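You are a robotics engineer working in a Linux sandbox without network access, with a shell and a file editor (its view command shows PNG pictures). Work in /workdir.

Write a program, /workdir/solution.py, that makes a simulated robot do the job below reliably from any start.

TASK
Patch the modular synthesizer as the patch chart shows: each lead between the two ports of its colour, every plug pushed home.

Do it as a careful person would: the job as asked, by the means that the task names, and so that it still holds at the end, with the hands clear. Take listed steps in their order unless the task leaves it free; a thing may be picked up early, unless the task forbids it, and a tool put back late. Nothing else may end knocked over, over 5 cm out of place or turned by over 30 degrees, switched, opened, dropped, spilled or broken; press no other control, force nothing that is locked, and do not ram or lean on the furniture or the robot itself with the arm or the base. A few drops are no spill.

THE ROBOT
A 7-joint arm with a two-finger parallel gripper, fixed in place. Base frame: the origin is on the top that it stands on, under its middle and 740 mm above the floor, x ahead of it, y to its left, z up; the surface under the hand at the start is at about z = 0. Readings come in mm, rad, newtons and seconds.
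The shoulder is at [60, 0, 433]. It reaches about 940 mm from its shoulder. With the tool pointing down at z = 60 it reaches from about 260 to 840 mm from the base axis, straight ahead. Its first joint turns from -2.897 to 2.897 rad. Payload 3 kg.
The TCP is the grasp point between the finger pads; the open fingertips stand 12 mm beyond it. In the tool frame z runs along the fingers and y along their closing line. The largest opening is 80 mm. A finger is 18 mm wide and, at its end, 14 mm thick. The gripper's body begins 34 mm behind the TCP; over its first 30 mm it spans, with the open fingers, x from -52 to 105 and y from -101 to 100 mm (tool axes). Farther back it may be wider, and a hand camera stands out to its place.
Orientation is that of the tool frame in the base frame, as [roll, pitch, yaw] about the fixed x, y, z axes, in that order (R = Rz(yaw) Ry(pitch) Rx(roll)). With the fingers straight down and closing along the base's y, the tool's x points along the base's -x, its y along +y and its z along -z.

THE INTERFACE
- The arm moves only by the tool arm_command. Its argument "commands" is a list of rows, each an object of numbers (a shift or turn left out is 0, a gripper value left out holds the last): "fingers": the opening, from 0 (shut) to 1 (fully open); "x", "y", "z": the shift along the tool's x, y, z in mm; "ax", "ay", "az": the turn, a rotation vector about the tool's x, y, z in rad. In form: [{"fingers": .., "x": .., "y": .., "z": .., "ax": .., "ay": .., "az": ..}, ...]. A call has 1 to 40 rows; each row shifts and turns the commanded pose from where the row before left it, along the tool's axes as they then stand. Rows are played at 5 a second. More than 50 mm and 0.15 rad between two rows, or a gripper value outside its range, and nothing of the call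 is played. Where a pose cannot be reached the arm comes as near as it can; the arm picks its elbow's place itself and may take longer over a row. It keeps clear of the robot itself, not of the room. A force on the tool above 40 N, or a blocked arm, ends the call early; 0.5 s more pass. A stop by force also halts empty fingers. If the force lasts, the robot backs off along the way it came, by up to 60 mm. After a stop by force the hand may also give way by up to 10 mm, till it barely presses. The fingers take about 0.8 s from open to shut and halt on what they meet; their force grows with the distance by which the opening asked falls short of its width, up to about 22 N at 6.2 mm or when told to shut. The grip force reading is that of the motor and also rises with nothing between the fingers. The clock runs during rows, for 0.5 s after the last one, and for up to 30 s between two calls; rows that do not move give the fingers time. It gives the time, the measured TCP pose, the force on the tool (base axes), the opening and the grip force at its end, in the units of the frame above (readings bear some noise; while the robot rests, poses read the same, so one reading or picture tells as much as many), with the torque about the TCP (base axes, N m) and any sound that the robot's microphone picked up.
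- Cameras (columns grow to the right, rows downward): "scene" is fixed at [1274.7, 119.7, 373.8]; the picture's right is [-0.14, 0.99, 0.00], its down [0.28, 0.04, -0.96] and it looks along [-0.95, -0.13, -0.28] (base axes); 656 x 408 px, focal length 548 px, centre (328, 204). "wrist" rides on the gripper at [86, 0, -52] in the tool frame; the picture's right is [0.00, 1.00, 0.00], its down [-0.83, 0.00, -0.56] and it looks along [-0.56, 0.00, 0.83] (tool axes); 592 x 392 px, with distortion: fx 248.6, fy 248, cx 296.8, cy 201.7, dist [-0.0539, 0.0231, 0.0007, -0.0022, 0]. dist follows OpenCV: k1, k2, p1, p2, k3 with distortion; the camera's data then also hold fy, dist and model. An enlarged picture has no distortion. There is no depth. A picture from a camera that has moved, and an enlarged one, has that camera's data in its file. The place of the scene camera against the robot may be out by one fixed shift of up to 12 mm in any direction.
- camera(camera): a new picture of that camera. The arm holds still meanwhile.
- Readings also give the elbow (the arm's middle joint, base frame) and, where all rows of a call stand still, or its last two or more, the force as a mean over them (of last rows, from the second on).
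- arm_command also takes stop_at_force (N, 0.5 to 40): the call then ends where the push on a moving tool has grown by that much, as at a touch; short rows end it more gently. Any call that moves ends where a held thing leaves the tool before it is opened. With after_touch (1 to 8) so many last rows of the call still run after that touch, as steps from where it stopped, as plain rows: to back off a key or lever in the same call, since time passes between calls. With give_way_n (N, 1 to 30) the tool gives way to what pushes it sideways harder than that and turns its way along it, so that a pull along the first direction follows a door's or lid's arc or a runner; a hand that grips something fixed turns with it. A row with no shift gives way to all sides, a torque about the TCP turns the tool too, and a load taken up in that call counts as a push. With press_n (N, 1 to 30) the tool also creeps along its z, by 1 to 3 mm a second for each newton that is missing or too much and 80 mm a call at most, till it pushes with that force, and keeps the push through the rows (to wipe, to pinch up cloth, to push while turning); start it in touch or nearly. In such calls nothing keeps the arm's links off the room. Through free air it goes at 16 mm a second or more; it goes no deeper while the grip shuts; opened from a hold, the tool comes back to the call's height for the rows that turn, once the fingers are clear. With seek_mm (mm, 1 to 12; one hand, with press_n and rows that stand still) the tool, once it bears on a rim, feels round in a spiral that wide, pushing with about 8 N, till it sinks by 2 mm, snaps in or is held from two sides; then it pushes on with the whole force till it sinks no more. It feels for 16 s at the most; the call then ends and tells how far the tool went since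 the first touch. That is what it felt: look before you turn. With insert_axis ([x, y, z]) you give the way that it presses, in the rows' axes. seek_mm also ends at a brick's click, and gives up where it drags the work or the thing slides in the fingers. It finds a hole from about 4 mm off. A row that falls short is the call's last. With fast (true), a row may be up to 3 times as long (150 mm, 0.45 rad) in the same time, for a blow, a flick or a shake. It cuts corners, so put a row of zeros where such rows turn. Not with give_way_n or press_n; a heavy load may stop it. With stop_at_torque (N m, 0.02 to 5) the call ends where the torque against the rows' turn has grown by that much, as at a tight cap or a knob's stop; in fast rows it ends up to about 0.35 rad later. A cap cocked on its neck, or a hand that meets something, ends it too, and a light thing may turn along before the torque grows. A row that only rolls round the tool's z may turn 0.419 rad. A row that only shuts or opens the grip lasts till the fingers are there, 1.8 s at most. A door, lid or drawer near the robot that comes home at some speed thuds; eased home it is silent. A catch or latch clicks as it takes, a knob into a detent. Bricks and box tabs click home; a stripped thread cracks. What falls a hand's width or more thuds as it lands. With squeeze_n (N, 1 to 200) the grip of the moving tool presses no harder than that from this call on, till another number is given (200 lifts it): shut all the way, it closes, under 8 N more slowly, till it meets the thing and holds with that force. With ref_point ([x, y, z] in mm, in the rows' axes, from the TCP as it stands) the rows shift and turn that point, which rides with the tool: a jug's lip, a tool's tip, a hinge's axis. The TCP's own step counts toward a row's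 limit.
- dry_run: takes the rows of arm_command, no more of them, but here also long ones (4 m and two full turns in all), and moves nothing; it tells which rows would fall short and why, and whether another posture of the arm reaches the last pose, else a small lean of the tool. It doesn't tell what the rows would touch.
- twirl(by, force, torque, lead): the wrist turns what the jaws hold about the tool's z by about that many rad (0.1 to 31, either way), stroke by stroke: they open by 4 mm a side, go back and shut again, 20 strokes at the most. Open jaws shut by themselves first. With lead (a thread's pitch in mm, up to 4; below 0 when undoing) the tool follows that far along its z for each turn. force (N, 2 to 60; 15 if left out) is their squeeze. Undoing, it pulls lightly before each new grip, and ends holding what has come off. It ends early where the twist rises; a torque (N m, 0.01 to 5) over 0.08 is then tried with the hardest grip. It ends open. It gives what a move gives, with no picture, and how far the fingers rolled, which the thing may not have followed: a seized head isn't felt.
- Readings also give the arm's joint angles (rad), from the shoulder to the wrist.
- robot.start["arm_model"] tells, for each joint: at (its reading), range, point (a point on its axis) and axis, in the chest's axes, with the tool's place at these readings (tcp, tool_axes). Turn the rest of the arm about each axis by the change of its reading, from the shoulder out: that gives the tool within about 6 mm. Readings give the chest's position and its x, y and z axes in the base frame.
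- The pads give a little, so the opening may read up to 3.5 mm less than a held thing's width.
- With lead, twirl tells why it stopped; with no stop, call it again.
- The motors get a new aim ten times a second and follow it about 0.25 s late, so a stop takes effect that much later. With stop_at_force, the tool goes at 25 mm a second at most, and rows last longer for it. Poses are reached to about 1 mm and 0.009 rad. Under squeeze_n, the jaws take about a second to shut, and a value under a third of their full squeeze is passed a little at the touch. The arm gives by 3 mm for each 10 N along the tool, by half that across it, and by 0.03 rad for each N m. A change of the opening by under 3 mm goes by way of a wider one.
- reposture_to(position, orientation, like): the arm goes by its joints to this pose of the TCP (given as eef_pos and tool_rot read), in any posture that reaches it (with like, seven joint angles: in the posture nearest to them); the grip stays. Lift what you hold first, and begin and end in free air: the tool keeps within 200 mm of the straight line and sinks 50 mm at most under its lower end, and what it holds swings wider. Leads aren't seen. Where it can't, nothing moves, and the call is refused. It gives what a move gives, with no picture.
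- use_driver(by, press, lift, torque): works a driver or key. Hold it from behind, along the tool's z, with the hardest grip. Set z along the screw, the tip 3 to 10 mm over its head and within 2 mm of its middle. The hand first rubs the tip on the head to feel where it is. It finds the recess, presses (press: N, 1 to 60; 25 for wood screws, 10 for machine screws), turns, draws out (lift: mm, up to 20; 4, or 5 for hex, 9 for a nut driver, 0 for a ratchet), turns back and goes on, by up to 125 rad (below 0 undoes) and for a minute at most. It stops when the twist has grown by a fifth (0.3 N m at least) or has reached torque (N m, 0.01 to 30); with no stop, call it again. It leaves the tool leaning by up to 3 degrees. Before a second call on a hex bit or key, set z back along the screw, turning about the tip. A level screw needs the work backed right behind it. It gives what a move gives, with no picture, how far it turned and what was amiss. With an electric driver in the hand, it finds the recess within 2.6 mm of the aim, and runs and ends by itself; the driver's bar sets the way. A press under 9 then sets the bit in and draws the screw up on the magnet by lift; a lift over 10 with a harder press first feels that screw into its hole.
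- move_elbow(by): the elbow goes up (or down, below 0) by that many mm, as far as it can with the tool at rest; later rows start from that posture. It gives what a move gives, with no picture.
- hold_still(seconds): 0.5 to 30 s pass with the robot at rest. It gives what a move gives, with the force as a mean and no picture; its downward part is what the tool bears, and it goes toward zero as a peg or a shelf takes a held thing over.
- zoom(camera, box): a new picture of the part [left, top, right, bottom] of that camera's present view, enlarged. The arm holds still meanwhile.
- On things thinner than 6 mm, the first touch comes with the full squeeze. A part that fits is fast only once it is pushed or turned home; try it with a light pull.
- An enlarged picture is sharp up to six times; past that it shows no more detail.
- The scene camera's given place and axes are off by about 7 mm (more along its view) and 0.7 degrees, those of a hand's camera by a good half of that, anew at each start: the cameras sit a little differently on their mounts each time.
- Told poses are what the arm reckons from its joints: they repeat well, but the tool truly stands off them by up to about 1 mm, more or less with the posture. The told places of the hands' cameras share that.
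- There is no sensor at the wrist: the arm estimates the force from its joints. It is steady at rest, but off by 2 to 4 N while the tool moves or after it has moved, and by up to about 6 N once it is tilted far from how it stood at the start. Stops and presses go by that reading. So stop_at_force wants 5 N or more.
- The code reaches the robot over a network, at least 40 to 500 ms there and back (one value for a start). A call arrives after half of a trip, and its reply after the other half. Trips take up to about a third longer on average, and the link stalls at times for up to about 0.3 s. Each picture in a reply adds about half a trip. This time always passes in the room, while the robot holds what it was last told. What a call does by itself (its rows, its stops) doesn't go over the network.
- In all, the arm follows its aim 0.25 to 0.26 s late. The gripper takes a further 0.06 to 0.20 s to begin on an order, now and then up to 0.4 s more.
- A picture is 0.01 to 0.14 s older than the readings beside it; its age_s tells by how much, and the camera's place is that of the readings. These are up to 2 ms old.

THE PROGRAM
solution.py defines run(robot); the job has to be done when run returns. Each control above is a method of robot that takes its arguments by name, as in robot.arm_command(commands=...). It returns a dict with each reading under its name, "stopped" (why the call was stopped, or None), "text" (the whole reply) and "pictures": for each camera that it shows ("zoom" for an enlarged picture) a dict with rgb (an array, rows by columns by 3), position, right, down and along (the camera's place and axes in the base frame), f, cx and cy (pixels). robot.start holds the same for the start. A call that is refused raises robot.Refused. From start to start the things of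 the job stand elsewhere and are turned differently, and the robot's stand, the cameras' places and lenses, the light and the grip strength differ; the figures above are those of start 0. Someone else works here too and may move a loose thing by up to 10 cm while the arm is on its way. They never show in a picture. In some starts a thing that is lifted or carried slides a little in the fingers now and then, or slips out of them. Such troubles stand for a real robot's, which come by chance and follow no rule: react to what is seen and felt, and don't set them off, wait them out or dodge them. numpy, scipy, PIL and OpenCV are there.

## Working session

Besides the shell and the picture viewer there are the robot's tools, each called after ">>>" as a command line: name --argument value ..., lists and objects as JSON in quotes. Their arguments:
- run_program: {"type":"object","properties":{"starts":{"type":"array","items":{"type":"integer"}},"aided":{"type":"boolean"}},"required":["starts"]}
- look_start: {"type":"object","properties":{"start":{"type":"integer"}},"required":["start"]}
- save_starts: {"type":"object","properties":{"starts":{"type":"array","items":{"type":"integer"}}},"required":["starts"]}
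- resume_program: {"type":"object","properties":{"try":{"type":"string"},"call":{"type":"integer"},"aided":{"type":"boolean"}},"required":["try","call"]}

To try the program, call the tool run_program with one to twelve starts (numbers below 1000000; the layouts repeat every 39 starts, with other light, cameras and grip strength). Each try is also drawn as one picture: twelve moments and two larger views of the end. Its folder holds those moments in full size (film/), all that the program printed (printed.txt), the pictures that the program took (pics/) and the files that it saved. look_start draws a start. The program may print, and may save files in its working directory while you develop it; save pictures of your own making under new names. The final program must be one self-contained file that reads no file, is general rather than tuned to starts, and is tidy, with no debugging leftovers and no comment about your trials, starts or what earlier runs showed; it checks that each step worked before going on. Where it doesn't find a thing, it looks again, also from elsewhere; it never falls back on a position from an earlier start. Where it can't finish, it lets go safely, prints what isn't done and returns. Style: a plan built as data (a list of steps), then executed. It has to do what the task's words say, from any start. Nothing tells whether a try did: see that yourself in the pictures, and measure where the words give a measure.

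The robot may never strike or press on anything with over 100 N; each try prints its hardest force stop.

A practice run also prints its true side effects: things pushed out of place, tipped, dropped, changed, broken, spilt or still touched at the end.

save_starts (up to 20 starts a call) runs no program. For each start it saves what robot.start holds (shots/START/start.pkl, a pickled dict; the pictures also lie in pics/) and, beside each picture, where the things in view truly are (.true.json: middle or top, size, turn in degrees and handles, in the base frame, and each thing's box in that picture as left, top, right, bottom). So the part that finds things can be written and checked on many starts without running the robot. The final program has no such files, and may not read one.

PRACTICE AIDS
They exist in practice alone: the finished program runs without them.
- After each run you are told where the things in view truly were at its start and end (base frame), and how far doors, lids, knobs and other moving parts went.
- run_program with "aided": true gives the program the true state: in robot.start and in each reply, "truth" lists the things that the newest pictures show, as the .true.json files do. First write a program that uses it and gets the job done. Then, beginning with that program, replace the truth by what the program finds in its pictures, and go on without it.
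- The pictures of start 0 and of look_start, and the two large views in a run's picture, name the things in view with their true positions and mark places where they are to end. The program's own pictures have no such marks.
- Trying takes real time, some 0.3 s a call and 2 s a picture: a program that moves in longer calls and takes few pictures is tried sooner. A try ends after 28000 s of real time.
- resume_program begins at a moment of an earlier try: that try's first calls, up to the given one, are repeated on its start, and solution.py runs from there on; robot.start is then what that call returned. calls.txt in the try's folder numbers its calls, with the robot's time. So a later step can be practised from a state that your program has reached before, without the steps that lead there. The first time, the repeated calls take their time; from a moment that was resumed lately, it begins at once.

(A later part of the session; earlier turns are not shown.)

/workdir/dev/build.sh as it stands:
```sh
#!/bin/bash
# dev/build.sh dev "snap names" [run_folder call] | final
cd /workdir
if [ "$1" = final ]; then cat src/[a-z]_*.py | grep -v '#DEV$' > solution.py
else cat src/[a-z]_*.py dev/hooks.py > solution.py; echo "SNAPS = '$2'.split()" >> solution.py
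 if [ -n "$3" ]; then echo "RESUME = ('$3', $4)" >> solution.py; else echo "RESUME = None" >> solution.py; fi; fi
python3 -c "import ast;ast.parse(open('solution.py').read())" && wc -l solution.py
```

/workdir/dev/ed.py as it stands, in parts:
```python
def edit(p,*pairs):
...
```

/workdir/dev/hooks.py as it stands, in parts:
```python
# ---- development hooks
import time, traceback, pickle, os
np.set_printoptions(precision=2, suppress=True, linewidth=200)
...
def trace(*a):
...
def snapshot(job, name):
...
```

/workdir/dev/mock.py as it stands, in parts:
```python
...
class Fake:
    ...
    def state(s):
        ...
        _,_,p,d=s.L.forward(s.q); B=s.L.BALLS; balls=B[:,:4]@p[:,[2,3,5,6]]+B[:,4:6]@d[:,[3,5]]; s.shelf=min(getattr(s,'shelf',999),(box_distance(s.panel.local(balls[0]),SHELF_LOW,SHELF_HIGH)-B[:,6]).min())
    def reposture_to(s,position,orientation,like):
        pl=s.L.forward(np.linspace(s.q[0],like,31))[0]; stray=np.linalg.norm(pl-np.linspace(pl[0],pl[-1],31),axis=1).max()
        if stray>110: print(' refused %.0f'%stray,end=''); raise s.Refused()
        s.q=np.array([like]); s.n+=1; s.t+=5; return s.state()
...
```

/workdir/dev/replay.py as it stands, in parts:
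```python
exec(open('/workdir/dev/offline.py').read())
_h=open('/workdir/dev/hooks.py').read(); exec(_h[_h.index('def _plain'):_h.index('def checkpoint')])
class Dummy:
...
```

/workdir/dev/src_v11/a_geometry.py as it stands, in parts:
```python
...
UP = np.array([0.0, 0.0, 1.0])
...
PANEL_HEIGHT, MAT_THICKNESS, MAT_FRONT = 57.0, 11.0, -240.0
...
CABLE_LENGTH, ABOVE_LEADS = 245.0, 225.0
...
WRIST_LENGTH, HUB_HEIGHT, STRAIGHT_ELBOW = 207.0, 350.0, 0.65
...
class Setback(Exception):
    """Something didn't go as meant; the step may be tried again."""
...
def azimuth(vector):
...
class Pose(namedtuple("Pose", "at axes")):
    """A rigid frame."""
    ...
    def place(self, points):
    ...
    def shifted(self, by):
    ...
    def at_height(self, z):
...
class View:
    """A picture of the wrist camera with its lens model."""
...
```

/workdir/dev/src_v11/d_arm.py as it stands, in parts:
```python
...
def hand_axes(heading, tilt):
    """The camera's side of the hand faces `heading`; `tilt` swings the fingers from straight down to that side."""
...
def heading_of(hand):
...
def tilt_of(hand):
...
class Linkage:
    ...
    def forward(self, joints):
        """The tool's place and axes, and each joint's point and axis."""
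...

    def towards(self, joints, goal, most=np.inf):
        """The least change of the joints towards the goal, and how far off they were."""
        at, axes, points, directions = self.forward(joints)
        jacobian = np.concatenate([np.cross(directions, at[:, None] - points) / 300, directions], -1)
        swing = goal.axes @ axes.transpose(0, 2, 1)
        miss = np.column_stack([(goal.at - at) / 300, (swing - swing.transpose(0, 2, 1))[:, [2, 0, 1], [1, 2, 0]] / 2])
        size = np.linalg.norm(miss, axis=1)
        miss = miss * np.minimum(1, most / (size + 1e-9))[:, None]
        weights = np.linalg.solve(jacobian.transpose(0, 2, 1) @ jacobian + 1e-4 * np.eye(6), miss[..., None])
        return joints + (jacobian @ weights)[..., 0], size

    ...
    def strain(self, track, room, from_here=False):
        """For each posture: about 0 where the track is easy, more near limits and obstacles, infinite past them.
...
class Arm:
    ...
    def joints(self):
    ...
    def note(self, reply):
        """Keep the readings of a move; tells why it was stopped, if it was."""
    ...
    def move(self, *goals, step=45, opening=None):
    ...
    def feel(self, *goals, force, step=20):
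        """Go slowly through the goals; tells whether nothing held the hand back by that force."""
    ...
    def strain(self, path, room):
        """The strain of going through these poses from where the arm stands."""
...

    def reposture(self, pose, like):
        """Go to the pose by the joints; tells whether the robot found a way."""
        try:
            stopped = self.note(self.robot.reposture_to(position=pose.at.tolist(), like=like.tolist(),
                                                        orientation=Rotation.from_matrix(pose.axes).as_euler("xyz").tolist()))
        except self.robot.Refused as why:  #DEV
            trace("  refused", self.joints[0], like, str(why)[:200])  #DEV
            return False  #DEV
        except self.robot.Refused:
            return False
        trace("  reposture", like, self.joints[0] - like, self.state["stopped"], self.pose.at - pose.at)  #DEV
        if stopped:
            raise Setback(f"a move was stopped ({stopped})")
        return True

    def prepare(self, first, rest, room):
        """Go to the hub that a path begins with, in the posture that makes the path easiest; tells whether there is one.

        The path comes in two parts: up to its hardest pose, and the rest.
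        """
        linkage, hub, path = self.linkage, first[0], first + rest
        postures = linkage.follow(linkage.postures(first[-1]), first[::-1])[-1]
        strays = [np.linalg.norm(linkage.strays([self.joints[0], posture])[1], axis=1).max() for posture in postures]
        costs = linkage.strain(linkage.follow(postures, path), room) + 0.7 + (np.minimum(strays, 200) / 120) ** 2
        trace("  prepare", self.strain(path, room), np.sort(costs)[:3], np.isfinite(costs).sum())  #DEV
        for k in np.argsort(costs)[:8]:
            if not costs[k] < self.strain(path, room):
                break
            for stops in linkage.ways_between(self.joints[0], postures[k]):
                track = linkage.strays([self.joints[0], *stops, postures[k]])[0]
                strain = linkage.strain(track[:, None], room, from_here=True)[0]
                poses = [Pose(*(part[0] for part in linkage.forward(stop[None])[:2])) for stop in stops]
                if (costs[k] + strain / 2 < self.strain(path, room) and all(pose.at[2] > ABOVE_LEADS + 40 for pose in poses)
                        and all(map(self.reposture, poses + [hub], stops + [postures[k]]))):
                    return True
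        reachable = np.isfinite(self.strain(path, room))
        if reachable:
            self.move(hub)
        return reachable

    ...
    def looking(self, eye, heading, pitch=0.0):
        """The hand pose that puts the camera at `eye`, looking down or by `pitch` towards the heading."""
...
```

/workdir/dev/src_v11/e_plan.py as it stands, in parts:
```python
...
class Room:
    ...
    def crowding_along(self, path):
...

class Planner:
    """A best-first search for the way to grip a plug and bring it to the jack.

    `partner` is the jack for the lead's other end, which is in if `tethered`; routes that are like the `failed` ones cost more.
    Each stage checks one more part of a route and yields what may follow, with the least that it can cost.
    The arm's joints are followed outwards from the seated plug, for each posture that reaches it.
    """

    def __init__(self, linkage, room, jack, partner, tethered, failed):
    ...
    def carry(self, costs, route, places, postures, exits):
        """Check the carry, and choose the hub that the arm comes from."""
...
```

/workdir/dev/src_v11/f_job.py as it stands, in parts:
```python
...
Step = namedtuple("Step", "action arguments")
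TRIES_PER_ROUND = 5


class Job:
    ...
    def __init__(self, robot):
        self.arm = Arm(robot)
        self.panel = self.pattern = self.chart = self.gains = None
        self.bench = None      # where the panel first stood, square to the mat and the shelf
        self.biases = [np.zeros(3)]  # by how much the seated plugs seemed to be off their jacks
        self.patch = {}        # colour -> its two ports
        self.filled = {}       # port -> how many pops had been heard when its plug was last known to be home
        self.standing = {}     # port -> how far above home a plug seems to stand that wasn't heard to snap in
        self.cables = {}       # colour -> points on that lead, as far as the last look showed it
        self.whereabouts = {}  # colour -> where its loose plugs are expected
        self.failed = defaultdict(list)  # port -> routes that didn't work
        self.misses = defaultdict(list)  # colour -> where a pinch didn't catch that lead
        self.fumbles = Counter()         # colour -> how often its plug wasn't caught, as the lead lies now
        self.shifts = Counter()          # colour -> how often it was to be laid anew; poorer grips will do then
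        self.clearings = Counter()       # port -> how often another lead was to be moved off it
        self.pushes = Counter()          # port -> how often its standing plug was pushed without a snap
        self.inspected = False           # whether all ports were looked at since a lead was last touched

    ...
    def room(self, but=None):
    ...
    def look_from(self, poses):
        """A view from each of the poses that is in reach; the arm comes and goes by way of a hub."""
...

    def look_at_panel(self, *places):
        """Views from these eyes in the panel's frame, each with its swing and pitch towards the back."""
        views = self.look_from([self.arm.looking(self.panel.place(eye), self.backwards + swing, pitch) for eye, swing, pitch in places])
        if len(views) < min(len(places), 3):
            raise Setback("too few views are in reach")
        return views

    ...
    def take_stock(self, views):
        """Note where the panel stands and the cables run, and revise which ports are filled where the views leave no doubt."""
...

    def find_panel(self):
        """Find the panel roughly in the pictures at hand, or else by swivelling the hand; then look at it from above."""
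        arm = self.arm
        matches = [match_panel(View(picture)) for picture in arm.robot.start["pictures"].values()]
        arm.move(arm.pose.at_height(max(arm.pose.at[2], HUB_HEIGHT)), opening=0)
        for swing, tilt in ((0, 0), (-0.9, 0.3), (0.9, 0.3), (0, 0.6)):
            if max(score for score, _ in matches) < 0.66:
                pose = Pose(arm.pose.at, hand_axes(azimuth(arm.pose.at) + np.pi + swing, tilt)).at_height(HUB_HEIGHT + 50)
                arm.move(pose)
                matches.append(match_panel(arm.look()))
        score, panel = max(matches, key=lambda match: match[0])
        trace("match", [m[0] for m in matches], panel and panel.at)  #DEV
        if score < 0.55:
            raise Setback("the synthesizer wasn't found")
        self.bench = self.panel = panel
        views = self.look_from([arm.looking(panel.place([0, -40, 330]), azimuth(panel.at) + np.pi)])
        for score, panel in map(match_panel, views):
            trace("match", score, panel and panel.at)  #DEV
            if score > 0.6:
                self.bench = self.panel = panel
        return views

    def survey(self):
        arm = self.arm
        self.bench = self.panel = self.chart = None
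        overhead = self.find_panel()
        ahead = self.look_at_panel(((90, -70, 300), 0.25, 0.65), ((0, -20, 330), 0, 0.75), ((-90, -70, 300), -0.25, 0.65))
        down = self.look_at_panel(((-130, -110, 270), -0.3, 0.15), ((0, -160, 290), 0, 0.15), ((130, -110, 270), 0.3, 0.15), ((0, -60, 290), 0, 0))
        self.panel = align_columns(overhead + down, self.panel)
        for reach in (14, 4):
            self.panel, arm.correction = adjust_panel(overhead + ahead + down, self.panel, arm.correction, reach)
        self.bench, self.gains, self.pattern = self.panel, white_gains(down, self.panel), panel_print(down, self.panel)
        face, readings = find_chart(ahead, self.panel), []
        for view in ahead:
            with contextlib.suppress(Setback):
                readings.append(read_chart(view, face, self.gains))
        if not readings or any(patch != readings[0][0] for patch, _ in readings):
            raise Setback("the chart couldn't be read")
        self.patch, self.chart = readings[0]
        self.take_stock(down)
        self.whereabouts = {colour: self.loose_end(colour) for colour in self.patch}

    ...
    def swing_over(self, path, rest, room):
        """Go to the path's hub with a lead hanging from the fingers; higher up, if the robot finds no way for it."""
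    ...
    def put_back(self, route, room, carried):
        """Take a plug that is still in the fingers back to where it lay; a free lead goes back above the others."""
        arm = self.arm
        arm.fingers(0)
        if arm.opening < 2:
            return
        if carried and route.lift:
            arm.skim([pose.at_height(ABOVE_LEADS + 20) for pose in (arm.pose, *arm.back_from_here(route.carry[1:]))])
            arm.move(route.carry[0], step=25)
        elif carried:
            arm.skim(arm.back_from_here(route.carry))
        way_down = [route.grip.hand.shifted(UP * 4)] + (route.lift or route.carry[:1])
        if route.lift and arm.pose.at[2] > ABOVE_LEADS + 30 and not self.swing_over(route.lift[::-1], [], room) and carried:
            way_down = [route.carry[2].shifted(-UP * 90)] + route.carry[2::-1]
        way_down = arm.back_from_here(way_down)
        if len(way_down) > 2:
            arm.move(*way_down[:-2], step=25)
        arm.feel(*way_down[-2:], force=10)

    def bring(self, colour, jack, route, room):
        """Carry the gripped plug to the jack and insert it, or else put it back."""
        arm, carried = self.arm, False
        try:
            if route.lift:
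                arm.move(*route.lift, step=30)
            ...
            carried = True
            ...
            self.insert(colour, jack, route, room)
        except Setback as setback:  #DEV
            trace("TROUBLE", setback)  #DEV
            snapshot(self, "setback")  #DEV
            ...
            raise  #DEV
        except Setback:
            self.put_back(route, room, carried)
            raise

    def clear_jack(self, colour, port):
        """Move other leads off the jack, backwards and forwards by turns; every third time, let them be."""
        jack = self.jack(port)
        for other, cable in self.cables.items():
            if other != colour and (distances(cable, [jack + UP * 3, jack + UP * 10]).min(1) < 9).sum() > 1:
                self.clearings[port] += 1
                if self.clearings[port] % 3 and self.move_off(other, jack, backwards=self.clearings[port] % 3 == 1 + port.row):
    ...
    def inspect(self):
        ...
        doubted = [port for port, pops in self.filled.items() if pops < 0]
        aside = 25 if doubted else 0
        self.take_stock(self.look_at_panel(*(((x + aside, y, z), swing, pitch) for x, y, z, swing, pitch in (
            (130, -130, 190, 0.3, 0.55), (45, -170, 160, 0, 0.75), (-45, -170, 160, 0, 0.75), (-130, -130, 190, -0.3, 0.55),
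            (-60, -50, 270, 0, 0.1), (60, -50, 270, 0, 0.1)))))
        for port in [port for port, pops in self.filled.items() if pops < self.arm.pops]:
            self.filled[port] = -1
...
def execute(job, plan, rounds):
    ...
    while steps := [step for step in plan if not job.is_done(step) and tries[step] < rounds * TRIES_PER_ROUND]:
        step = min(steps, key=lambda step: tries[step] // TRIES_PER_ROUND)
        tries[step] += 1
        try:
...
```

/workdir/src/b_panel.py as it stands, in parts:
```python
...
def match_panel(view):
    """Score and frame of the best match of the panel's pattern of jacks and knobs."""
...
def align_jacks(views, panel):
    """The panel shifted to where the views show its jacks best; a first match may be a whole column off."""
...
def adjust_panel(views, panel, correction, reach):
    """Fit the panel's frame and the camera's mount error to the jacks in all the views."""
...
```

```bash
cd /workdir; cat > /tmp/e.py <<'E'
exec(open('dev/ed.py').read())
edit('src/d_arm.py',
('''    def towards(self, joints, goal, most=np.inf):''','''    def pose_at(self, posture):
        return Pose(*(part[0] for part in self.forward(posture[None])[:2]))

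    def towards(self, joints, goal, most=np.inf):'''),
(('    def reposture(self, pose, like):','    def prepare('),'''    def reposture(self, pose, like, halvings=2):
        """Go to the pose by the joints, in halves if the robot finds no way at once; tells whether it got there."""
        try:
            stopped = self.note(self.robot.reposture_to(position=pose.at.tolist(), like=like.tolist(),
                                                        orientation=Rotation.from_matrix(pose.axes).as_euler("xyz").tolist()))
        except self.robot.Refused:
            trace("  refused", self.joints[0], like, halvings)  #DEV
            midway = (self.joints[0] + like) / 2
            stop = self.linkage.pose_at(midway)
            return (halvings > 0 and stop.at[2] > ABOVE_LEADS + 40
                    and self.reposture(stop, midway, halvings - 1) and self.reposture(pose, like, halvings - 1))
        trace("  reposture", like, self.joints[0] - like, self.state["stopped"], self.pose.at - pose.at)  #DEV
        if stopped:
            raise Setback(f"a move was stopped ({stopped})")
        return True

'''),
('''poses = [Pose(*(part[0] for part in linkage.forward(stop[None])[:2])) for stop in stops]''','''poses = [linkage.pose_at(stop) for stop in stops]'''),
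)
edit('src/e_plan.py',
('''class Planner:''','''def ways_down(hand, room):
    """From wherever the hand is to places just above the mat, with their costs."""
    for x, share in itertools.product(range(-150, 151, 50), (1, 0.5, 0)):
        goal = Pose(room.panel.place([x, -150, MAT_THICKNESS + 35 - PANEL_HEIGHT]), hand_axes(heading_of(hand), tilt_of(hand) * share))
        way = [hand.at_height(max(hand.at[2], ABOVE_LEADS)), goal.at_height(ABOVE_LEADS), goal]
        yield np.linalg.norm(goal.at - hand.at) / 50 + room.crowding_along(way), way


class Planner:'''))
edit('src/f_job.py',
('''TRIES_PER_ROUND = 5
''','''TRIES_PER_ROUND, TIME_LIMIT = 5, 2700
'''),
('''        self.inspected = False           #''','''        self.surveys = 0                 # how often the survey was begun
        self.inspected = False           #'''),
(('    def find_panel(self):','        score, panel = max(matches'),'''    def find_panel(self, pictures):
        """Find the panel roughly in these pictures, or else by swivelling the hand; then look at it from above."""
        arm = self.arm
        matches = [(0.0, None)] + [match_panel(View(picture)) for picture in pictures]
        arm.move(arm.pose.at_height(max(arm.pose.at[2], HUB_HEIGHT)), opening=0)
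        for swing, tilt in ((0, 0), (-0.9, 0.3), (0.9, 0.3), (0, 0.6)):
            if max(score for score, _ in matches) < 0.66:
                pose = Pose(arm.pose.at, hand_axes(azimuth(arm.pose.at) + np.pi + swing, tilt)).at_height(HUB_HEIGHT + 50)
                matches += map(match_panel, self.look_from([pose]))
'''),
(('    def survey(self):','        self.bench, self.gains, self.pattern'),'''    def survey(self):
        """Measure the panel and the camera's mount, and read the chart; each new try looks from other places."""
        arm, aside, back = self.arm, 25 * np.sin(2.2 * self.surveys), 10 * self.surveys
        self.bench = self.panel = self.chart = None
        self.surveys += 1
        overhead = self.find_panel(arm.robot.start["pictures"].values() if self.surveys % 2 else [])
        ahead = self.look_at_panel(((90, -70, 300), 0.25, 0.65), ((0, -20, 330), 0, 0.75), ((-90, -70, 300), -0.25, 0.65), by=(aside, -back, 0))
        down = self.look_at_panel(((-130, -110, 270), -0.3, 0.15), ((0, -160, 290), 0, 0.15), ((130, -110, 270), 0.3, 0.15),
                                  ((0, -60, 290), 0, 0), by=(aside, 0, 0))
        self.panel = align_jacks(down, self.panel)
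        for reach in (14, 8, 4):
            self.panel, arm.correction = adjust_panel(overhead + ahead + down, self.panel, arm.correction, reach)
'''),
('''    def look_at_panel(self, *places):
        """Views from these eyes in the panel's frame, each with its swing and pitch towards the back."""
        views = self.look_from([self.arm.looking(self.panel.place(eye), self.backwards + swing, pitch) for eye, swing, pitch in places])
''','''    def look_at_panel(self, *places, by=(0, 0, 0)):
        """Views from these eyes in the panel's frame, all shifted by so much; each has its swing and its pitch towards the back."""
        views = self.look_from([self.arm.looking(self.panel.place(np.add(eye, by)), self.backwards + swing, pitch) for eye, swing, pitch in places])
'''),
(('        aside = 25 if doubted else 0','        for port in [port for port, pops'),'''        self.take_stock(self.look_at_panel(
            ((130, -130, 190), 0.3, 0.55), ((45, -170, 160), 0, 0.75), ((-45, -170, 160), 0, 0.75), ((-130, -130, 190), -0.3, 0.55),
            ((-60, -50, 270), 0, 0.1), ((60, -50, 270), 0, 0.1), by=(25 if doubted else 0, 0, 0)))
'''),
(''' and not self.swing_over(route.lift[::-1], [], room) and carried:
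            way_down = [route.carry[2].shifted(-UP * 90)] + route.carry[2::-1]
''',''' and not self.swing_over(route.lift[::-1], [], room):
            raise Setback("the way back is out of reach")
'''),
('''    def bring(self, colour, jack, route, room):''','''    def set_down(self, room):
        """Lower what the fingers hold to the mat, wherever the arm can do that as it stands."""
        cost, way = min(((cost + self.arm.strain(way, room), way) for cost, way in ways_down(self.arm.pose, room)), key=lambda item: item[0])
        trace("set_down", cost)  #DEV
        if np.isfinite(cost):
            self.arm.feel(*way, force=7)

    def bring(self, colour, jack, route, room):'''),
(('        except Setback as setback:  #DEV\n            trace("TROUBLE"','    def clear_jack'),'''        except Setback:
            trace("TROUBLE", sys.exc_info()[1])  #DEV
            snapshot(self, "setback")  #DEV
            try:
                self.put_back(route, room, carried)
            except Setback:
                self.set_down(room)
            raise

'''),
('''        step = min(steps, key=lambda step: tries[step] // TRIES_PER_ROUND)
''','''        if job.arm.state["clock"] > TIME_LIMIT:
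            break
        step = min(steps, key=lambda step: tries[step] // TRIES_PER_ROUND)
'''),
('''        except Setback as setback:
            trace("SETBACK", setback)  #DEV''','''        except (Setback, job.arm.robot.Refused, ValueError) as setback:  # the last: a fit had too little to go by
            if not isinstance(setback, Setback): trace(traceback.format_exc())  #DEV
            trace("SETBACK", setback)  #DEV'''),
)
edit('dev/hooks.py',('import time, traceback, pickle, os','import time, traceback, pickle, os, sys'))
E
python3 /tmp/e.py; sed -i 's/^    def reposture_to(s,position,orientation,like):/    def reposture_to(s,position,orientation,like):/' dev/mock.py; time python3 dev/mock.py 4 11 2>&1 | cut -c1-150
```

```text
== start 4
shelf at start 252
survey views 1 3 4 shelf 89
purple 5B    route slant 43 skew 0 lean 40 cost 3.8 grip 1.8 n 125 via [ -35. -163.   74.] [ -6. -29.  28.]
purple 3B    route slant 48 skew 21 lean -170 cost 3.9 grip 3.1 n 67 via [ 15. -84.  50.] [  5. -30.  28.]
orange 4B    route slant 43 skew 0 lean 40 cost 9.6 grip 1.8 n 199 via [ -35. -163.   74.] [ -6. -29.  28.]
orange 5F    route slant 54 skew 0 lean 160 cost 2.9 grip 2.1 n 30 via [-29. -80.  50.] [-10. -28.  28.]
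blue   2B    route slant 36 skew 0 lean 40 cost 12.9 grip 7.9 n 238 via [  48. -143.   74.] [  9. -28.  28.]
       margin 0.17 cpu 12.3
blue   4F    route slant 54 skew 0 lean 170 cost 1.2 grip 0.5 n 57 via [-15. -84.  50.] [ -5. -30.  28.]
yellow 1B    route slant 43 skew 0 lean 40 cost 10.3 grip 1.8 n 280 via [  26. -157.   74.] [  5. -30.  28.]
       margin 0.12 cpu 14.1
yellow 3F    route slant -62 skew -12 lean -170 cost 4.3 grip 3.3 n 43 via [ 15. -84.  50.] [  5. -30.  28.]
green  0B    route slant 43 skew 0 lean 30 cost 7.1 grip 1.8 n 274 via [  57. -143.   74.] [ 11. -28.  28.]
       margin 0.17 cpu 12.2
green  2F    route slant -84 skew -0 lean -180 cost 4.9 grip 3.5 n 23 via [  0. -85.  50.] [  0. -30.  28.]
red    1F    route slant 43 skew 0 lean 130 cost 12.3 grip 1.8 n 234 via [ 103. -180.   74.] [ 15. -26.  28.]
       margin 0.14 cpu 13.0
red    0F    route slant 54 skew 0 lean -170 cost 2.6 grip 1.3 n 57 via [ 15. -84.  50.] [  5. -30.  28.]
sim time 597 repostures 26 shelf gap 30
== start 11
shelf at start 294
survey views 1 3 4 shelf 189
purple 5B    route slant 40 skew -0 lean 40 cost 4.4 grip 3.0 n 134 via [ -35. -163.   74.] [ -6. -29.  28.]
purple 3B    route slant 48 skew 0 lean 170 cost 1.6 grip 0.7 n 78 via [-15. -84.  50.] [ -5. -30.  28.]
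orange 4B    route slant 43 skew -0 lean 40 cost 9.8 grip 1.8 n 208 via [ -35. -163.   74.] [ -6. -29.  28.]
orange 5F    route slant 54 skew -21 lean 160 cost 4.4 grip 3.6 n 97 via [-29. -80.  50.] [-10. -28.  28.]
blue   2B    route slant 40 skew -0 lean 30 cost 9.9 grip 3.0 n 244 via [  26. -150.   74.] [  5. -30.  28.]
blue   4F    route slant 54 skew 12 lean -180 cost 2.5 grip 1.2 n 50 via [  0. -85.  50.] [  0. -30.  28.]
yellow 1B    route slant 43 skew -0 lean 30 cost 10.2 grip 1.8 n 313 via [  57. -143.   74.] [ 11. -28.  28.]
       margin 0.07 cpu 16.4
yellow 3F    route slant 54 skew -12 lean -180 cost 2.7 grip 2.1 n 29 via [  0. -85.  50.] [  0. -30.  28.]
green  0B    route slant 48 skew -0 lean 20 cost 7.5 grip 1.9 n 265 via [ -39. -145.   74.] [ -8. -29.  28.]
       margin 0.07 cpu 14.1
green  2F    route slant 48 skew -12 lean 170 cost 3.8 grip 2.4 n 85 via [-15. -84.  50.] [ -5. -30.  28.]
red    1F    route slant 43 skew -0 lean 120 cost 12.3 grip 1.8 n 244 via [  97. -172.   74.] [ 15. -26.  28.]
       margin 0.09 cpu 15.1
red    0F    route slant -84 skew 0 lean -180 cost 8.2 grip 5.9 n 55 via [ -0. -85.  50.] [ -0. -30.  28.]
sim time 604 repostures 24 shelf gap 24
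real	3m9.781s
user	3m9.122s
sys	0m0.046s
```

```bash
cd /workdir; dev/build.sh dev "done setback snag pinch"; cp -r src dev/src_v12
```

```text
1957 solution.py
```

>>> run_program --starts '[199,244,238,282,283,245,214,32,34,35,36,37]'

```text
start 199: the program ran to its end; ended at 916 s after 386 calls; force stops 0; side effects: none; picture: runs/035_start199/film.png
truly, at the start (base frame, mm): red patch lead middle [547.0, -68.0, 14.0]; red plug middle [527.0, 13.0, 17.0], turned -1.0 degrees; red plug middle [571.0, 12.0, 17.0], turned -1.0 degrees; yellow patch lead middle [283.0, -62.0, 14.0]; yellow plug middle [263.0, 19.0, 17.0], turned -1.0 degrees; yellow plug middle [307.0, 18.0, 17.0], turned -1.0 degrees; green patch lead middle [635.0, -70.0, 14.0]; green plug middle [615.0, 11.0, 17.0], turned -1.0 degrees; green plug middle [659.0, 10.0, 17.0], turned -1.0 degrees; blue patch lead middle [371.0, -64.0, 14.0]; blue plug middle [351.0, 17.0, 17.0], turned -1.0 degrees; blue plug middle [395.0, 16.0, 17.0], turned -1.0 degrees; orange patch lead middle [723.0, -71.0, 14.0]; orange plug middle [703.0, 10.0, 17.0], turned -1.0 degrees; orange plug middle [747.0, 9.0, 17.0], turned -1.0 degrees; purple patch lead middle [459.0, -66.0, 14.0]
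truly, at the end (base frame, mm): red patch lead middle [391.0, 85.0, 144.0]; red plug middle [424.0, 81.0, 68.0], turned 128.0 degrees; red plug middle [369.0, 83.0, 68.0], turned 44.0 degrees; yellow patch lead middle [487.0, 105.0, 141.0]; yellow plug middle [534.0, 79.0, 68.0], turned 154.0 degrees; yellow plug middle [425.0, 119.0, 68.0], turned 38.0 degrees; green patch lead middle [422.0, 91.0, 143.0]; green plug middle [370.0, 121.0, 68.0], turned 31.0 degrees; green plug middle [479.0, 80.0, 68.0], turned -78.0 degrees; blue patch lead middle [545.0, 112.0, 137.0]; blue plug middle [589.0, 78.0, 68.0], turned -176.0 degrees; blue plug middle [480.0, 118.0, 68.0], turned 32.0 degrees; orange patch lead middle [615.0, 84.0, 145.0]; orange plug middle [590.0, 116.0, 68.0], turned 29.0 degrees; orange plug middle [644.0, 77.0, 68.0], turned 8.0 degrees; purple patch lead middle [607.0, 106.0, 87.0]
All the leads are patched.

start 244: the program ran to its end; ended at 955 s after 397 calls; force stops 0; side effects: none; picture: runs/035_start244/film.png
truly, at the start (base frame, mm): red patch lead middle [544.0, -55.0, 14.0]; red plug middle [522.0, 26.0, 17.0], turned 0.0 degrees; red plug middle [566.0, 26.0, 17.0], turned 0.0 degrees; yellow patch lead middle [280.0, -54.0, 14.0]; yellow plug middle [258.0, 26.0, 17.0], turned 0.0 degrees; yellow plug middle [302.0, 26.0, 17.0], turned 0.0 degrees; green patch lead middle [632.0, -55.0, 14.0]; green plug middle [610.0, 26.0, 17.0], turned 0.0 degrees; green plug middle [654.0, 26.0, 17.0], turned 0.0 degrees; blue patch lead middle [368.0, -55.0, 14.0]; blue plug middle [346.0, 26.0, 17.0], turned 0.0 degrees; blue plug middle [390.0, 26.0, 17.0], turned 0.0 degrees; orange patch lead middle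 [720.0, -55.0, 14.0]; orange plug middle [698.0, 26.0, 17.0], turned 0.0 degrees; orange plug middle [742.0, 25.0, 17.0], turned 0.0 degrees; purple patch lead middle [456.0, -55.0, 14.0]
truly, at the end (base frame, mm): red patch lead middle [400.0, 101.0, 141.0]; red plug middle [363.0, 92.0, 68.0], turned -151.0 degrees; red plug middle [418.0, 92.0, 68.0], turned 134.0 degrees; yellow patch lead middle [481.0, 117.0, 140.0]; yellow plug middle [528.0, 92.0, 68.0], turned 141.0 degrees; yellow plug middle [419.0, 130.0, 68.0], turned 23.0 degrees; green patch lead middle [408.0, 101.0, 87.0]; green plug middle [364.0, 130.0, 68.0], turned 31.0 degrees; green plug middle [473.0, 92.0, 68.0], turned 162.0 degrees; blue patch lead middle [536.0, 117.0, 141.0]; blue plug middle [583.0, 92.0, 68.0], turned 168.0 degrees; blue plug middle [473.0, 130.0, 68.0], turned 43.0 degrees; orange patch lead middle [614.0, 105.0, 146.0]; orange plug middle [583.0, 130.0, 68.0], turned 42.0 degrees; orange plug middle [638.0, 92.0, 68.0], turned 19.0 degrees; purple patch lead middle [594.0, 132.0, 105.0]
All the leads are patched.

start 238: the program ran to its end; ended at 1073 s after 403 calls; force stops 0; side effects: none; picture: runs/035_start238/film.png
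truly, at the start (base frame, mm): red patch lead middle [547.0, -68.0, 14.0]; red plug middle [527.0, 13.0, 17.0], turned -1.0 degrees; red plug middle [571.0, 12.0, 17.0], turned -1.0 degrees; yellow patch lead middle [283.0, -62.0, 14.0]; yellow plug middle [263.0, 19.0, 17.0], turned -1.0 degrees; yellow plug middle [307.0, 18.0, 17.0], turned -1.0 degrees; green patch lead middle [635.0, -70.0, 14.0]; green plug middle [615.0, 11.0, 17.0], turned -1.0 degrees; green plug middle [659.0, 10.0, 17.0], turned -1.0 degrees; blue patch lead middle [371.0, -64.0, 14.0]; blue plug middle [351.0, 17.0, 17.0], turned -1.0 degrees; blue plug middle [395.0, 16.0, 17.0], turned -1.0 degrees; orange patch lead middle [723.0, -71.0, 14.0]; orange plug middle [703.0, 10.0, 17.0], turned -1.0 degrees; orange plug middle [747.0, 9.0, 17.0], turned -1.0 degrees; purple patch lead middle [459.0, -66.0, 14.0]
truly, at the end (base frame, mm): red patch lead middle [400.0, 76.0, 144.0]; red plug middle [424.0, 82.0, 68.0], turned 79.0 degrees; red plug middle [369.0, 83.0, 68.0], turned 47.0 degrees; yellow patch lead middle [488.0, 108.0, 140.0]; yellow plug middle [534.0, 79.0, 68.0], turned 179.0 degrees; yellow plug middle [425.0, 120.0, 68.0], turned 42.0 degrees; green patch lead middle [415.0, 81.0, 86.0]; green plug middle [370.0, 120.0, 68.0], turned 24.0 degrees; green plug middle [479.0, 81.0, 68.0], turned 155.0 degrees; blue patch lead middle [546.0, 114.0, 136.0]; blue plug middle [589.0, 78.0, 68.0], turned -171.0 degrees; blue plug middle [480.0, 119.0, 68.0], turned 34.0 degrees; orange patch lead middle [617.0, 88.0, 146.0]; orange plug middle [590.0, 116.0, 68.0], turned 31.0 degrees; orange plug middle [644.0, 77.0, 68.0], turned 24.0 degrees; purple patch lead middle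 [604.0, 112.0, 103.0]
All the leads are patched.

start 282: the program ran to its end; ended at 1049 s after 416 calls; force stops 0; side effects: none; picture: runs/035_start282/film.png
truly, at the start (base frame, mm): red patch lead middle [561.0, -165.0, 14.0]; red plug middle [538.0, -84.0, 17.0], turned 1.0 degrees; red plug middle [582.0, -84.0, 17.0], turned 1.0 degrees; yellow patch lead middle [297.0, -168.0, 14.0]; yellow plug middle [274.0, -88.0, 17.0], turned 1.0 degrees; yellow plug middle [318.0, -87.0, 17.0], turned 1.0 degrees; green patch lead middle [649.0, -164.0, 14.0]; green plug middle [626.0, -83.0, 17.0], turned 1.0 degrees; green plug middle [670.0, -83.0, 17.0], turned 1.0 degrees; blue patch lead middle [385.0, -167.0, 14.0]; blue plug middle [362.0, -87.0, 17.0], turned 1.0 degrees; blue plug middle [406.0, -86.0, 17.0], turned 1.0 degrees; orange patch lead middle [737.0, -162.0, 14.0]; orange plug middle [714.0, -82.0, 17.0], turned 1.0 degrees; orange plug middle [758.0, -82.0, 17.0], turned 1.0 degrees; purple patch lead middle [473.0, -166.0, 14.0]
truly, at the end (base frame, mm): red patch lead middle [406.0, 0.0, 140.0]; red plug middle [434.0, -18.0, 68.0], turned 118.0 degrees; red plug middle [379.0, -19.0, 68.0], turned 54.0 degrees; yellow patch lead middle [498.0, 25.0, 135.0]; yellow plug middle [544.0, -14.0, 68.0], turned -177.0 degrees; yellow plug middle [433.0, 20.0, 68.0], turned 112.0 degrees; green patch lead middle [442.0, 12.0, 140.0]; green plug middle [489.0, -16.0, 68.0], turned 115.0 degrees; green plug middle [378.0, 19.0, 68.0], turned 29.0 degrees; blue patch lead middle [551.0, 26.0, 137.0]; blue plug middle [599.0, -12.0, 69.0], turned 177.0 degrees; blue plug middle [488.0, 22.0, 68.0], turned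 143.0 degrees; orange patch lead middle [634.0, 6.0, 144.0]; orange plug middle [598.0, 26.0, 68.0], turned 114.0 degrees; orange plug middle [654.0, -10.0, 68.0], turned 14.0 degrees; purple patch lead middle [593.0, 53.0, 100.0]
plug_in: the orange plug has slid too far in the fingers
All the leads are patched.

start 283: the program ran to its end; ended at 1341 s after 498 calls; force stops 0; side effects: none; picture: runs/035_start283/film.png
truly, at the start (base frame, mm): red patch lead middle [544.0, -55.0, 14.0]; red plug middle [522.0, 26.0, 17.0], turned 0.0 degrees; red plug middle [566.0, 26.0, 17.0], turned 0.0 degrees; yellow patch lead middle [280.0, -54.0, 14.0]; yellow plug middle [258.0, 26.0, 17.0], turned 0.0 degrees; yellow plug middle [302.0, 26.0, 17.0], turned 0.0 degrees; green patch lead middle [632.0, -55.0, 14.0]; green plug middle [610.0, 26.0, 17.0], turned 0.0 degrees; green plug middle [654.0, 26.0, 17.0], turned 0.0 degrees; blue patch lead middle [368.0, -55.0, 14.0]; blue plug middle [346.0, 26.0, 17.0], turned 0.0 degrees; blue plug middle [390.0, 26.0, 17.0], turned 0.0 degrees; orange patch lead middle [720.0, -55.0, 14.0]; orange plug middle [698.0, 26.0, 17.0], turned 0.0 degrees; orange plug middle [742.0, 25.0, 17.0], turned 0.0 degrees; purple patch lead middle [456.0, -55.0, 14.0]
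truly, at the end (base frame, mm): red patch lead middle [391.0, 99.0, 143.0]; red plug middle [418.0, 92.0, 68.0], turned 81.0 degrees; red plug middle [363.0, 93.0, 68.0], turned 36.0 degrees; yellow patch lead middle [476.0, 111.0, 140.0]; yellow plug middle [528.0, 92.0, 68.0], turned 50.0 degrees; yellow plug middle [418.0, 130.0, 68.0], turned -12.0 degrees; green patch lead middle [399.0, 113.0, 111.0]; green plug middle [363.0, 131.0, 68.0], turned 16.0 degrees; green plug middle [473.0, 92.0, 68.0], turned 29.0 degrees; blue patch lead middle [528.0, 136.0, 133.0]; blue plug middle [473.0, 130.0, 68.0], turned -40.0 degrees; blue plug middle [583.0, 92.0, 69.0], turned -7.0 degrees; orange patch lead middle [612.0, 102.0, 146.0]; orange plug middle [583.0, 130.0, 68.0], turned 34.0 degrees; orange plug middle [638.0, 92.0, 68.0], turned 5.0 degrees; purple patch lead middle [592.0, 135.0, 102.0]
plug_in: a lead kept holding the hand back
plug_in: a plug has come out again
plug_in: the way to the plug is out of reach
plug_in: the green plug has slid too far in the fingers
All the leads are patched.

start 245: the program ran to its end; ended at 888 s after 399 calls; force stops 0; side effects: none; picture: runs/035_start245/film.png
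truly, at the start (base frame, mm): red patch lead middle [552.0, -68.0, 14.0]; red plug middle [531.0, 14.0, 17.0], turned 0.0 degrees; red plug middle [575.0, 13.0, 17.0], turned 0.0 degrees; yellow patch lead middle [289.0, -66.0, 14.0]; yellow plug middle [267.0, 15.0, 17.0], turned 0.0 degrees; yellow plug middle [311.0, 15.0, 17.0], turned 0.0 degrees; green patch lead middle [640.0, -68.0, 14.0]; green plug middle [619.0, 13.0, 17.0], turned 0.0 degrees; green plug middle [663.0, 13.0, 17.0], turned 0.0 degrees; blue patch lead middle [376.0, -66.0, 14.0]; blue plug middle [355.0, 15.0, 17.0], turned 0.0 degrees; blue plug middle [399.0, 14.0, 17.0], turned 0.0 degrees; orange patch lead middle [729.0, -68.0, 14.0]; orange plug middle [707.0, 13.0, 17.0], turned 0.0 degrees; orange plug middle [751.0, 13.0, 17.0], turned 0.0 degrees; purple patch lead middle [465.0, -67.0, 14.0]
truly, at the end (base frame, mm): red patch lead middle [428.0, 66.0, 121.0]; red plug middle [372.0, 81.0, 68.0], turned -138.0 degrees; red plug middle [427.0, 81.0, 68.0], turned 78.0 degrees; yellow patch lead middle [488.0, 104.0, 141.0]; yellow plug middle [537.0, 80.0, 68.0], turned 76.0 degrees; yellow plug middle [427.0, 119.0, 68.0], turned 24.0 degrees; green patch lead middle [407.0, 101.0, 113.0]; green plug middle [372.0, 119.0, 68.0], turned -7.0 degrees; green plug middle [482.0, 80.0, 68.0], turned -51.0 degrees; blue patch lead middle [544.0, 104.0, 140.0]; blue plug middle [592.0, 80.0, 68.0], turned 89.0 degrees; blue plug middle [482.0, 118.0, 68.0], turned -9.0 degrees; orange patch lead middle [630.0, 99.0, 146.0]; orange plug middle [647.0, 79.0, 68.0], turned 129.0 degrees; orange plug middle [592.0, 118.0, 68.0], turned 43.0 degrees; purple patch lead middle [607.0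, 118.0, 93.0]
All the leads are patched.

start 214: the program ran to its end; ended at 1102 s after 414 calls; force stops 0; side effects: none; picture: runs/035_start214/film.png
truly, at the start (base frame, mm): red patch lead middle [546.0, -69.0, 14.0]; red plug middle [525.0, 13.0, 17.0], turned -1.0 degrees; red plug middle [569.0, 12.0, 17.0], turned -1.0 degrees; yellow patch lead middle [282.0, -65.0, 14.0]; yellow plug middle [261.0, 16.0, 17.0], turned -1.0 degrees; yellow plug middle [305.0, 16.0, 17.0], turned -1.0 degrees; green patch lead middle [634.0, -70.0, 14.0]; green plug middle [613.0, 11.0, 17.0], turned -1.0 degrees; green plug middle [657.0, 11.0, 17.0], turned -1.0 degrees; blue patch lead middle [370.0, -66.0, 14.0]; blue plug middle [349.0, 15.0, 17.0], turned -1.0 degrees; blue plug middle [393.0, 14.0, 17.0], turned -1.0 degrees; orange patch lead middle [722.0, -71.0, 14.0]; orange plug middle [701.0, 10.0, 17.0], turned -1.0 degrees; orange plug middle [745.0, 9.0, 17.0], turned -1.0 degrees; purple patch lead middle [458.0, -67.0, 14.0]
truly, at the end (base frame, mm): red patch lead middle [368.0, 81.0, 123.0]; red plug middle [422.0, 80.0, 68.0], turned 81.0 degrees; red plug middle [367.0, 81.0, 69.0], turned 46.0 degrees; yellow patch lead middle [490.0, 124.0, 127.0]; yellow plug middle [532.0, 79.0, 68.0], turned -173.0 degrees; yellow plug middle [423.0, 118.0, 68.0], turned 35.0 degrees; green patch lead middle [403.0, 86.0, 87.0]; green plug middle [367.0, 119.0, 68.0], turned -4.0 degrees; green plug middle [477.0, 80.0, 68.0], turned 160.0 degrees; blue patch lead middle [541.0, 107.0, 139.0]; blue plug middle [587.0, 78.0, 68.0], turned 114.0 degrees; blue plug middle [478.0, 118.0, 68.0], turned 0.0 degrees; orange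 patch lead middle [617.0, 91.0, 146.0]; orange plug middle [587.0, 116.0, 68.0], turned 43.0 degrees; orange plug middle [642.0, 77.0, 68.0], turned 28.0 degrees; purple patch lead middle [600.0, 114.0, 101.0]
All the leads are patched.

start 32: the program ran to its end; ended at 795 s after 368 calls; force stops 0; side effects: none; picture: runs/035_start32/film.png
truly, at the start (base frame, mm): red patch lead middle [448.0, 157.0, 14.0]; red plug middle [469.0, 76.0, 17.0], turned 179.0 degrees; red plug middle [425.0, 77.0, 17.0], turned 179.0 degrees; yellow patch lead middle [712.0, 153.0, 14.0]; yellow plug middle [733.0, 73.0, 17.0], turned 179.0 degrees; yellow plug middle [689.0, 73.0, 17.0], turned 179.0 degrees; green patch lead middle [360.0, 158.0, 14.0]; green plug middle [381.0, 77.0, 17.0], turned 179.0 degrees; green plug middle [337.0, 78.0, 17.0], turned 179.0 degrees; blue patch lead middle [624.0, 155.0, 14.0]; blue plug middle [645.0, 74.0, 17.0], turned 179.0 degrees; blue plug middle [601.0, 74.0, 17.0], turned 179.0 degrees; orange patch lead middle [272.0, 159.0, 14.0]; orange plug middle [293.0, 78.0, 17.0], turned 179.0 degrees; purple patch lead middle [536.0, 156.0, 14.0]; purple plug middle [557.0, 75.0, 17.0], turned 179.0 degrees
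truly, at the end (base frame, mm): red patch lead middle [590.0, -6.0, 142.0]; red plug middle [627.0, 8.0, 68.0], turned -104.0 degrees; red plug middle [572.0, 9.0, 68.0], turned -142.0 degrees; yellow patch lead middle [516.0, -3.0, 142.0]; yellow plug middle [572.0, -29.0, 68.0], turned -146.0 degrees; yellow plug middle [462.0, 10.0, 68.0], turned -170.0 degrees; green patch lead middle [574.0, 2.0, 142.0]; green plug middle [627.0, -30.0, 68.0], turned -145.0 degrees; green plug middle [517.0, 9.0, 68.0], turned 167.0 degrees; blue patch lead middle [451.0, -17.0, 137.0]; blue plug middle [407.0, 11.0, 68.0], turned -42.0 degrees; blue plug middle [517.0, -29.0, 68.0], turned -140.0 degrees; orange patch lead middle [378.0, -7.0, 146.0]; orange plug middle [407.0, -27.0, 69.0], turned -150.0 degrees; orange plug middle [352.0, 11.0, 68.0], turned -175.0 degrees; purple patch lead middle [405.0, -55.0, 96.0]
All the leads are patched.

start 34: the program ran to its end; ended at 789 s after 367 calls; force stops 0; side effects: none; picture: runs/035_start34/film.png
truly, at the start (base frame, mm): red patch lead middle [451.0, 102.0, 14.0]; red plug middle [473.0, 21.0, 17.0], turned 180.0 degrees; red plug middle [429.0, 21.0, 17.0], turned -180.0 degrees; yellow patch lead middle [715.0, 102.0, 14.0]; yellow plug middle [737.0, 21.0, 17.0], turned 180.0 degrees; yellow plug middle [693.0, 21.0, 17.0], turned -180.0 degrees; green patch lead middle [363.0, 102.0, 14.0]; green plug middle [385.0, 21.0, 17.0], turned 180.0 degrees; green plug middle [341.0, 21.0, 17.0], turned -180.0 degrees; blue patch lead middle [627.0, 102.0, 14.0]; blue plug middle [649.0, 21.0, 17.0], turned 180.0 degrees; blue plug middle [605.0, 21.0, 17.0], turned -180.0 degrees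; orange patch lead middle [275.0, 102.0, 14.0]; orange plug middle [297.0, 21.0, 17.0], turned 180.0 degrees; orange plug middle [253.0, 21.0, 17.0], turned -180.0 degrees; purple patch lead middle [539.0, 102.0, 14.0]
truly, at the end (base frame, mm): red patch lead middle [598.0, -59.0, 143.0]; red plug middle [633.0, -45.0, 68.0], turned -104.0 degrees; red plug middle [578.0, -45.0, 68.0], turned -141.0 degrees; yellow patch lead middle [515.0, -71.0, 141.0]; yellow plug middle [468.0, -45.0, 68.0], turned -28.0 degrees; yellow plug middle [578.0, -83.0, 68.0], turned -156.0 degrees; green patch lead middle [581.0, -52.0, 140.0]; green plug middle [633.0, -83.0, 68.0], turned -163.0 degrees; green plug middle [523.0, -45.0, 68.0], turned -179.0 degrees; blue patch lead middle [461.0, -67.0, 142.0]; blue plug middle [413.0, -45.0, 68.0], turned -52.0 degrees; blue plug middle [523.0, -83.0, 68.0], turned -149.0 degrees; orange patch lead middle [388.0, -51.0, 145.0]; orange plug middle [413.0, -83.0, 68.0], turned -152.0 degrees; orange plug middle [358.0, -45.0, 68.0], turned 147.0 degrees; purple patch lead middle [396.0, -68.0, 92.0]
All the leads are patched.

start 35: the program ran to its end; ended at 827 s after 372 calls; force stops 0; side effects: none; picture: runs/035_start35/film.png
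truly, at the start (base frame, mm): red patch lead middle [440.0, -205.0, 14.0]; red plug middle [401.0, -279.0, 17.0], turned 137.0 degrees; red plug middle [369.0, -249.0, 17.0], turned 137.0 degrees; yellow patch lead middle [632.0, -386.0, 14.0]; yellow plug middle [593.0, -460.0, 17.0], turned 137.0 degrees; yellow plug middle [561.0, -430.0, 17.0], turned 137.0 degrees; green patch lead middle [376.0, -145.0, 14.0]; green plug middle [337.0, -219.0, 17.0], turned 137.0 degrees; green plug middle [304.0, -189.0, 17.0], turned 137.0 degrees; blue patch lead middle [568.0, -326.0, 14.0]; blue plug middle [529.0, -400.0, 17.0], turned 137.0 degrees; blue plug middle [497.0, -369.0, 17.0], turned 137.0 degrees; orange patch lead middle [311.0, -85.0, 14.0]; orange plug middle [272.0, -159.0, 17.0], turned 137.0 degrees; orange plug middle [240.0, -129.0, 17.0], turned 137.0 degrees; purple patch lead middle [504.0, -266.0, 14.0]
truly, at the end (base frame, mm): red patch lead middle [432.0, -412.0, 140.0]; red plug middle [432.0, -399.0, 68.0], turned -25.0 degrees; red plug middle [472.0, -437.0, 68.0], turned -155.0 degrees; yellow patch lead middle [375.0, -374.0, 143.0]; yellow plug middle [406.0, -427.0, 68.0], turned 177.0 degrees; yellow plug middle [352.0, -324.0, 68.0], turned 126.0 degrees; green patch lead middle [415.0, -413.0, 143.0]; green plug middle [446.0, -464.0, 68.0], turned 178.0 degrees; green plug middle [392.0, -361.0, 68.0], turned 147.0 degrees; blue patch lead middle [330.0, -336.0, 142.0]; blue plug middle [312.0, -286.0, 68.0], turned -83.0 degrees; blue plug middle [366.0, -389.0, 68.0], turned 176.0 degrees; orange patch lead middle [286.0, -274.0, 146.0]; orange plug middle [286.0, -314.0, 68.0], turned 161.0 degrees; orange plug middle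 [271.0, -249.0, 68.0], turned 141.0 degrees; purple patch lead middle [279.0, -296.0, 84.0]
All the leads are patched.

start 36: the program ran to its end; ended at 1145 s after 461 calls; force stops 0; side effects: none; picture: runs/035_start36/film.png
truly, at the start (base frame, mm): red patch lead middle [451.0, 63.0, 14.0]; red plug middle [475.0, -18.0, 17.0], turned -179.0 degrees; red plug middle [431.0, -19.0, 17.0], turned -179.0 degrees; yellow patch lead middle [715.0, 69.0, 14.0]; yellow plug middle [739.0, -11.0, 17.0], turned -179.0 degrees; yellow plug middle [695.0, -12.0, 17.0], turned -179.0 degrees; green patch lead middle [363.0, 60.0, 14.0]; green plug middle [387.0, -20.0, 17.0], turned -179.0 degrees; green plug middle [343.0, -21.0, 17.0], turned -179.0 degrees; blue patch lead middle [627.0, 67.0, 14.0]; blue plug middle [651.0, -13.0, 17.0], turned -179.0 degrees; blue plug middle [607.0, -15.0, 17.0], turned -179.0 degrees; orange patch lead middle [275.0, 58.0, 14.0]; orange plug middle [299.0, -22.0, 17.0], turned -179.0 degrees; orange plug middle [255.0, -23.0, 17.0], turned -179.0 degrees; purple patch lead middle [539.0, 64.0, 14.0]
truly, at the end (base frame, mm): red patch lead middle [596.0, -96.0, 141.0]; red plug middle [636.0, -80.0, 68.0], turned -85.0 degrees; red plug middle [581.0, -81.0, 68.0], turned -147.0 degrees; yellow patch lead middle [523.0, -96.0, 142.0]; yellow plug middle [582.0, -119.0, 68.0], turned -93.0 degrees; yellow plug middle [471.0, -84.0, 68.0], turned -173.0 degrees; green patch lead middle [582.0, -90.0, 142.0]; green plug middle [637.0, -118.0, 68.0], turned -150.0 degrees; green plug middle [526.0, -83.0, 68.0], turned -160.0 degrees; blue patch lead middle [469.0, -100.0, 143.0]; blue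 plug middle [527.0, -121.0, 68.0], turned -138.0 degrees; blue plug middle [416.0, -85.0, 69.0], turned -153.0 degrees; orange patch lead middle [389.0, -92.0, 145.0]; orange plug middle [417.0, -123.0, 68.0], turned -135.0 degrees; orange plug middle [361.0, -87.0, 68.0], turned 161.0 degrees; purple patch lead middle [417.0, -146.0, 104.0]
plug_in: the orange plug went in without a snap
plug_in: something lay in the hand's way to the orange plug
plug_in: something lay in the hand's way to the orange plug
plug_in: no orange plug lay where it could be taken
All the leads are patched.

start 37: the program ran to its end; ended at 926 s after 392 calls; force stops 0; side effects: none; picture: runs/035_start37/film.png
truly, at the start (base frame, mm): red patch lead middle [447.0, 107.0, 14.0]; red plug middle [467.0, 26.0, 17.0], turned 179.0 degrees; red plug middle [423.0, 27.0, 17.0], turned 179.0 degrees; yellow patch lead middle [710.0, 104.0, 14.0]; yellow plug middle [731.0, 23.0, 17.0], turned 179.0 degrees; yellow plug middle [687.0, 23.0, 17.0], turned 179.0 degrees; green patch lead middle [359.0, 108.0, 14.0]; green plug middle [379.0, 27.0, 17.0], turned 179.0 degrees; green plug middle [335.0, 28.0, 17.0], turned 179.0 degrees; blue patch lead middle [622.0, 105.0, 14.0]; blue plug middle [643.0, 24.0, 17.0], turned 179.0 degrees; blue plug middle [599.0, 25.0, 17.0], turned 179.0 degrees; orange patch lead middle [270.0, 109.0, 14.0]; orange plug middle [291.0, 28.0, 17.0], turned 179.0 degrees; orange plug middle [247.0, 29.0, 17.0], turned 179.0 degrees; purple patch lead middle [534.0, 106.0, 14.0]
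truly, at the end (base frame, mm): red patch lead middle [590.0, -64.0, 137.0]; red plug middle [626.0, -42.0, 68.0], turned -89.0 degrees; red plug middle [571.0, -41.0, 68.0], turned -110.0 degrees; yellow patch lead middle [515.0, -51.0, 142.0]; yellow plug middle [571.0, -79.0, 68.0], turned -146.0 degrees; yellow plug middle [461.0, -40.0, 68.0], turned -180.0 degrees; green patch lead middle [571.0, -50.0, 142.0]; green plug middle [626.0, -80.0, 68.0], turned -144.0 degrees; green plug middle [516.0, -41.0, 68.0], turned 170.0 degrees; blue patch lead middle [452.0, -66.0, 140.0]; blue plug middle [406.0, -39.0, 68.0], turned -38.0 degrees; blue plug middle [516.0, -79.0, 68.0], turned -139.0 degrees; orange patch lead middle [375.0, -53.0, 146.0]; orange plug middle [406.0, -77.0, 68.0], turned -149.0 degrees; orange plug middle [351.0, -39.0, 68.0], turned -139.0 degrees; purple patch lead middle [394.0, -56.0, 91.0]
plug_in: no purple plug lay where it could be taken
All the leads are patched.
```

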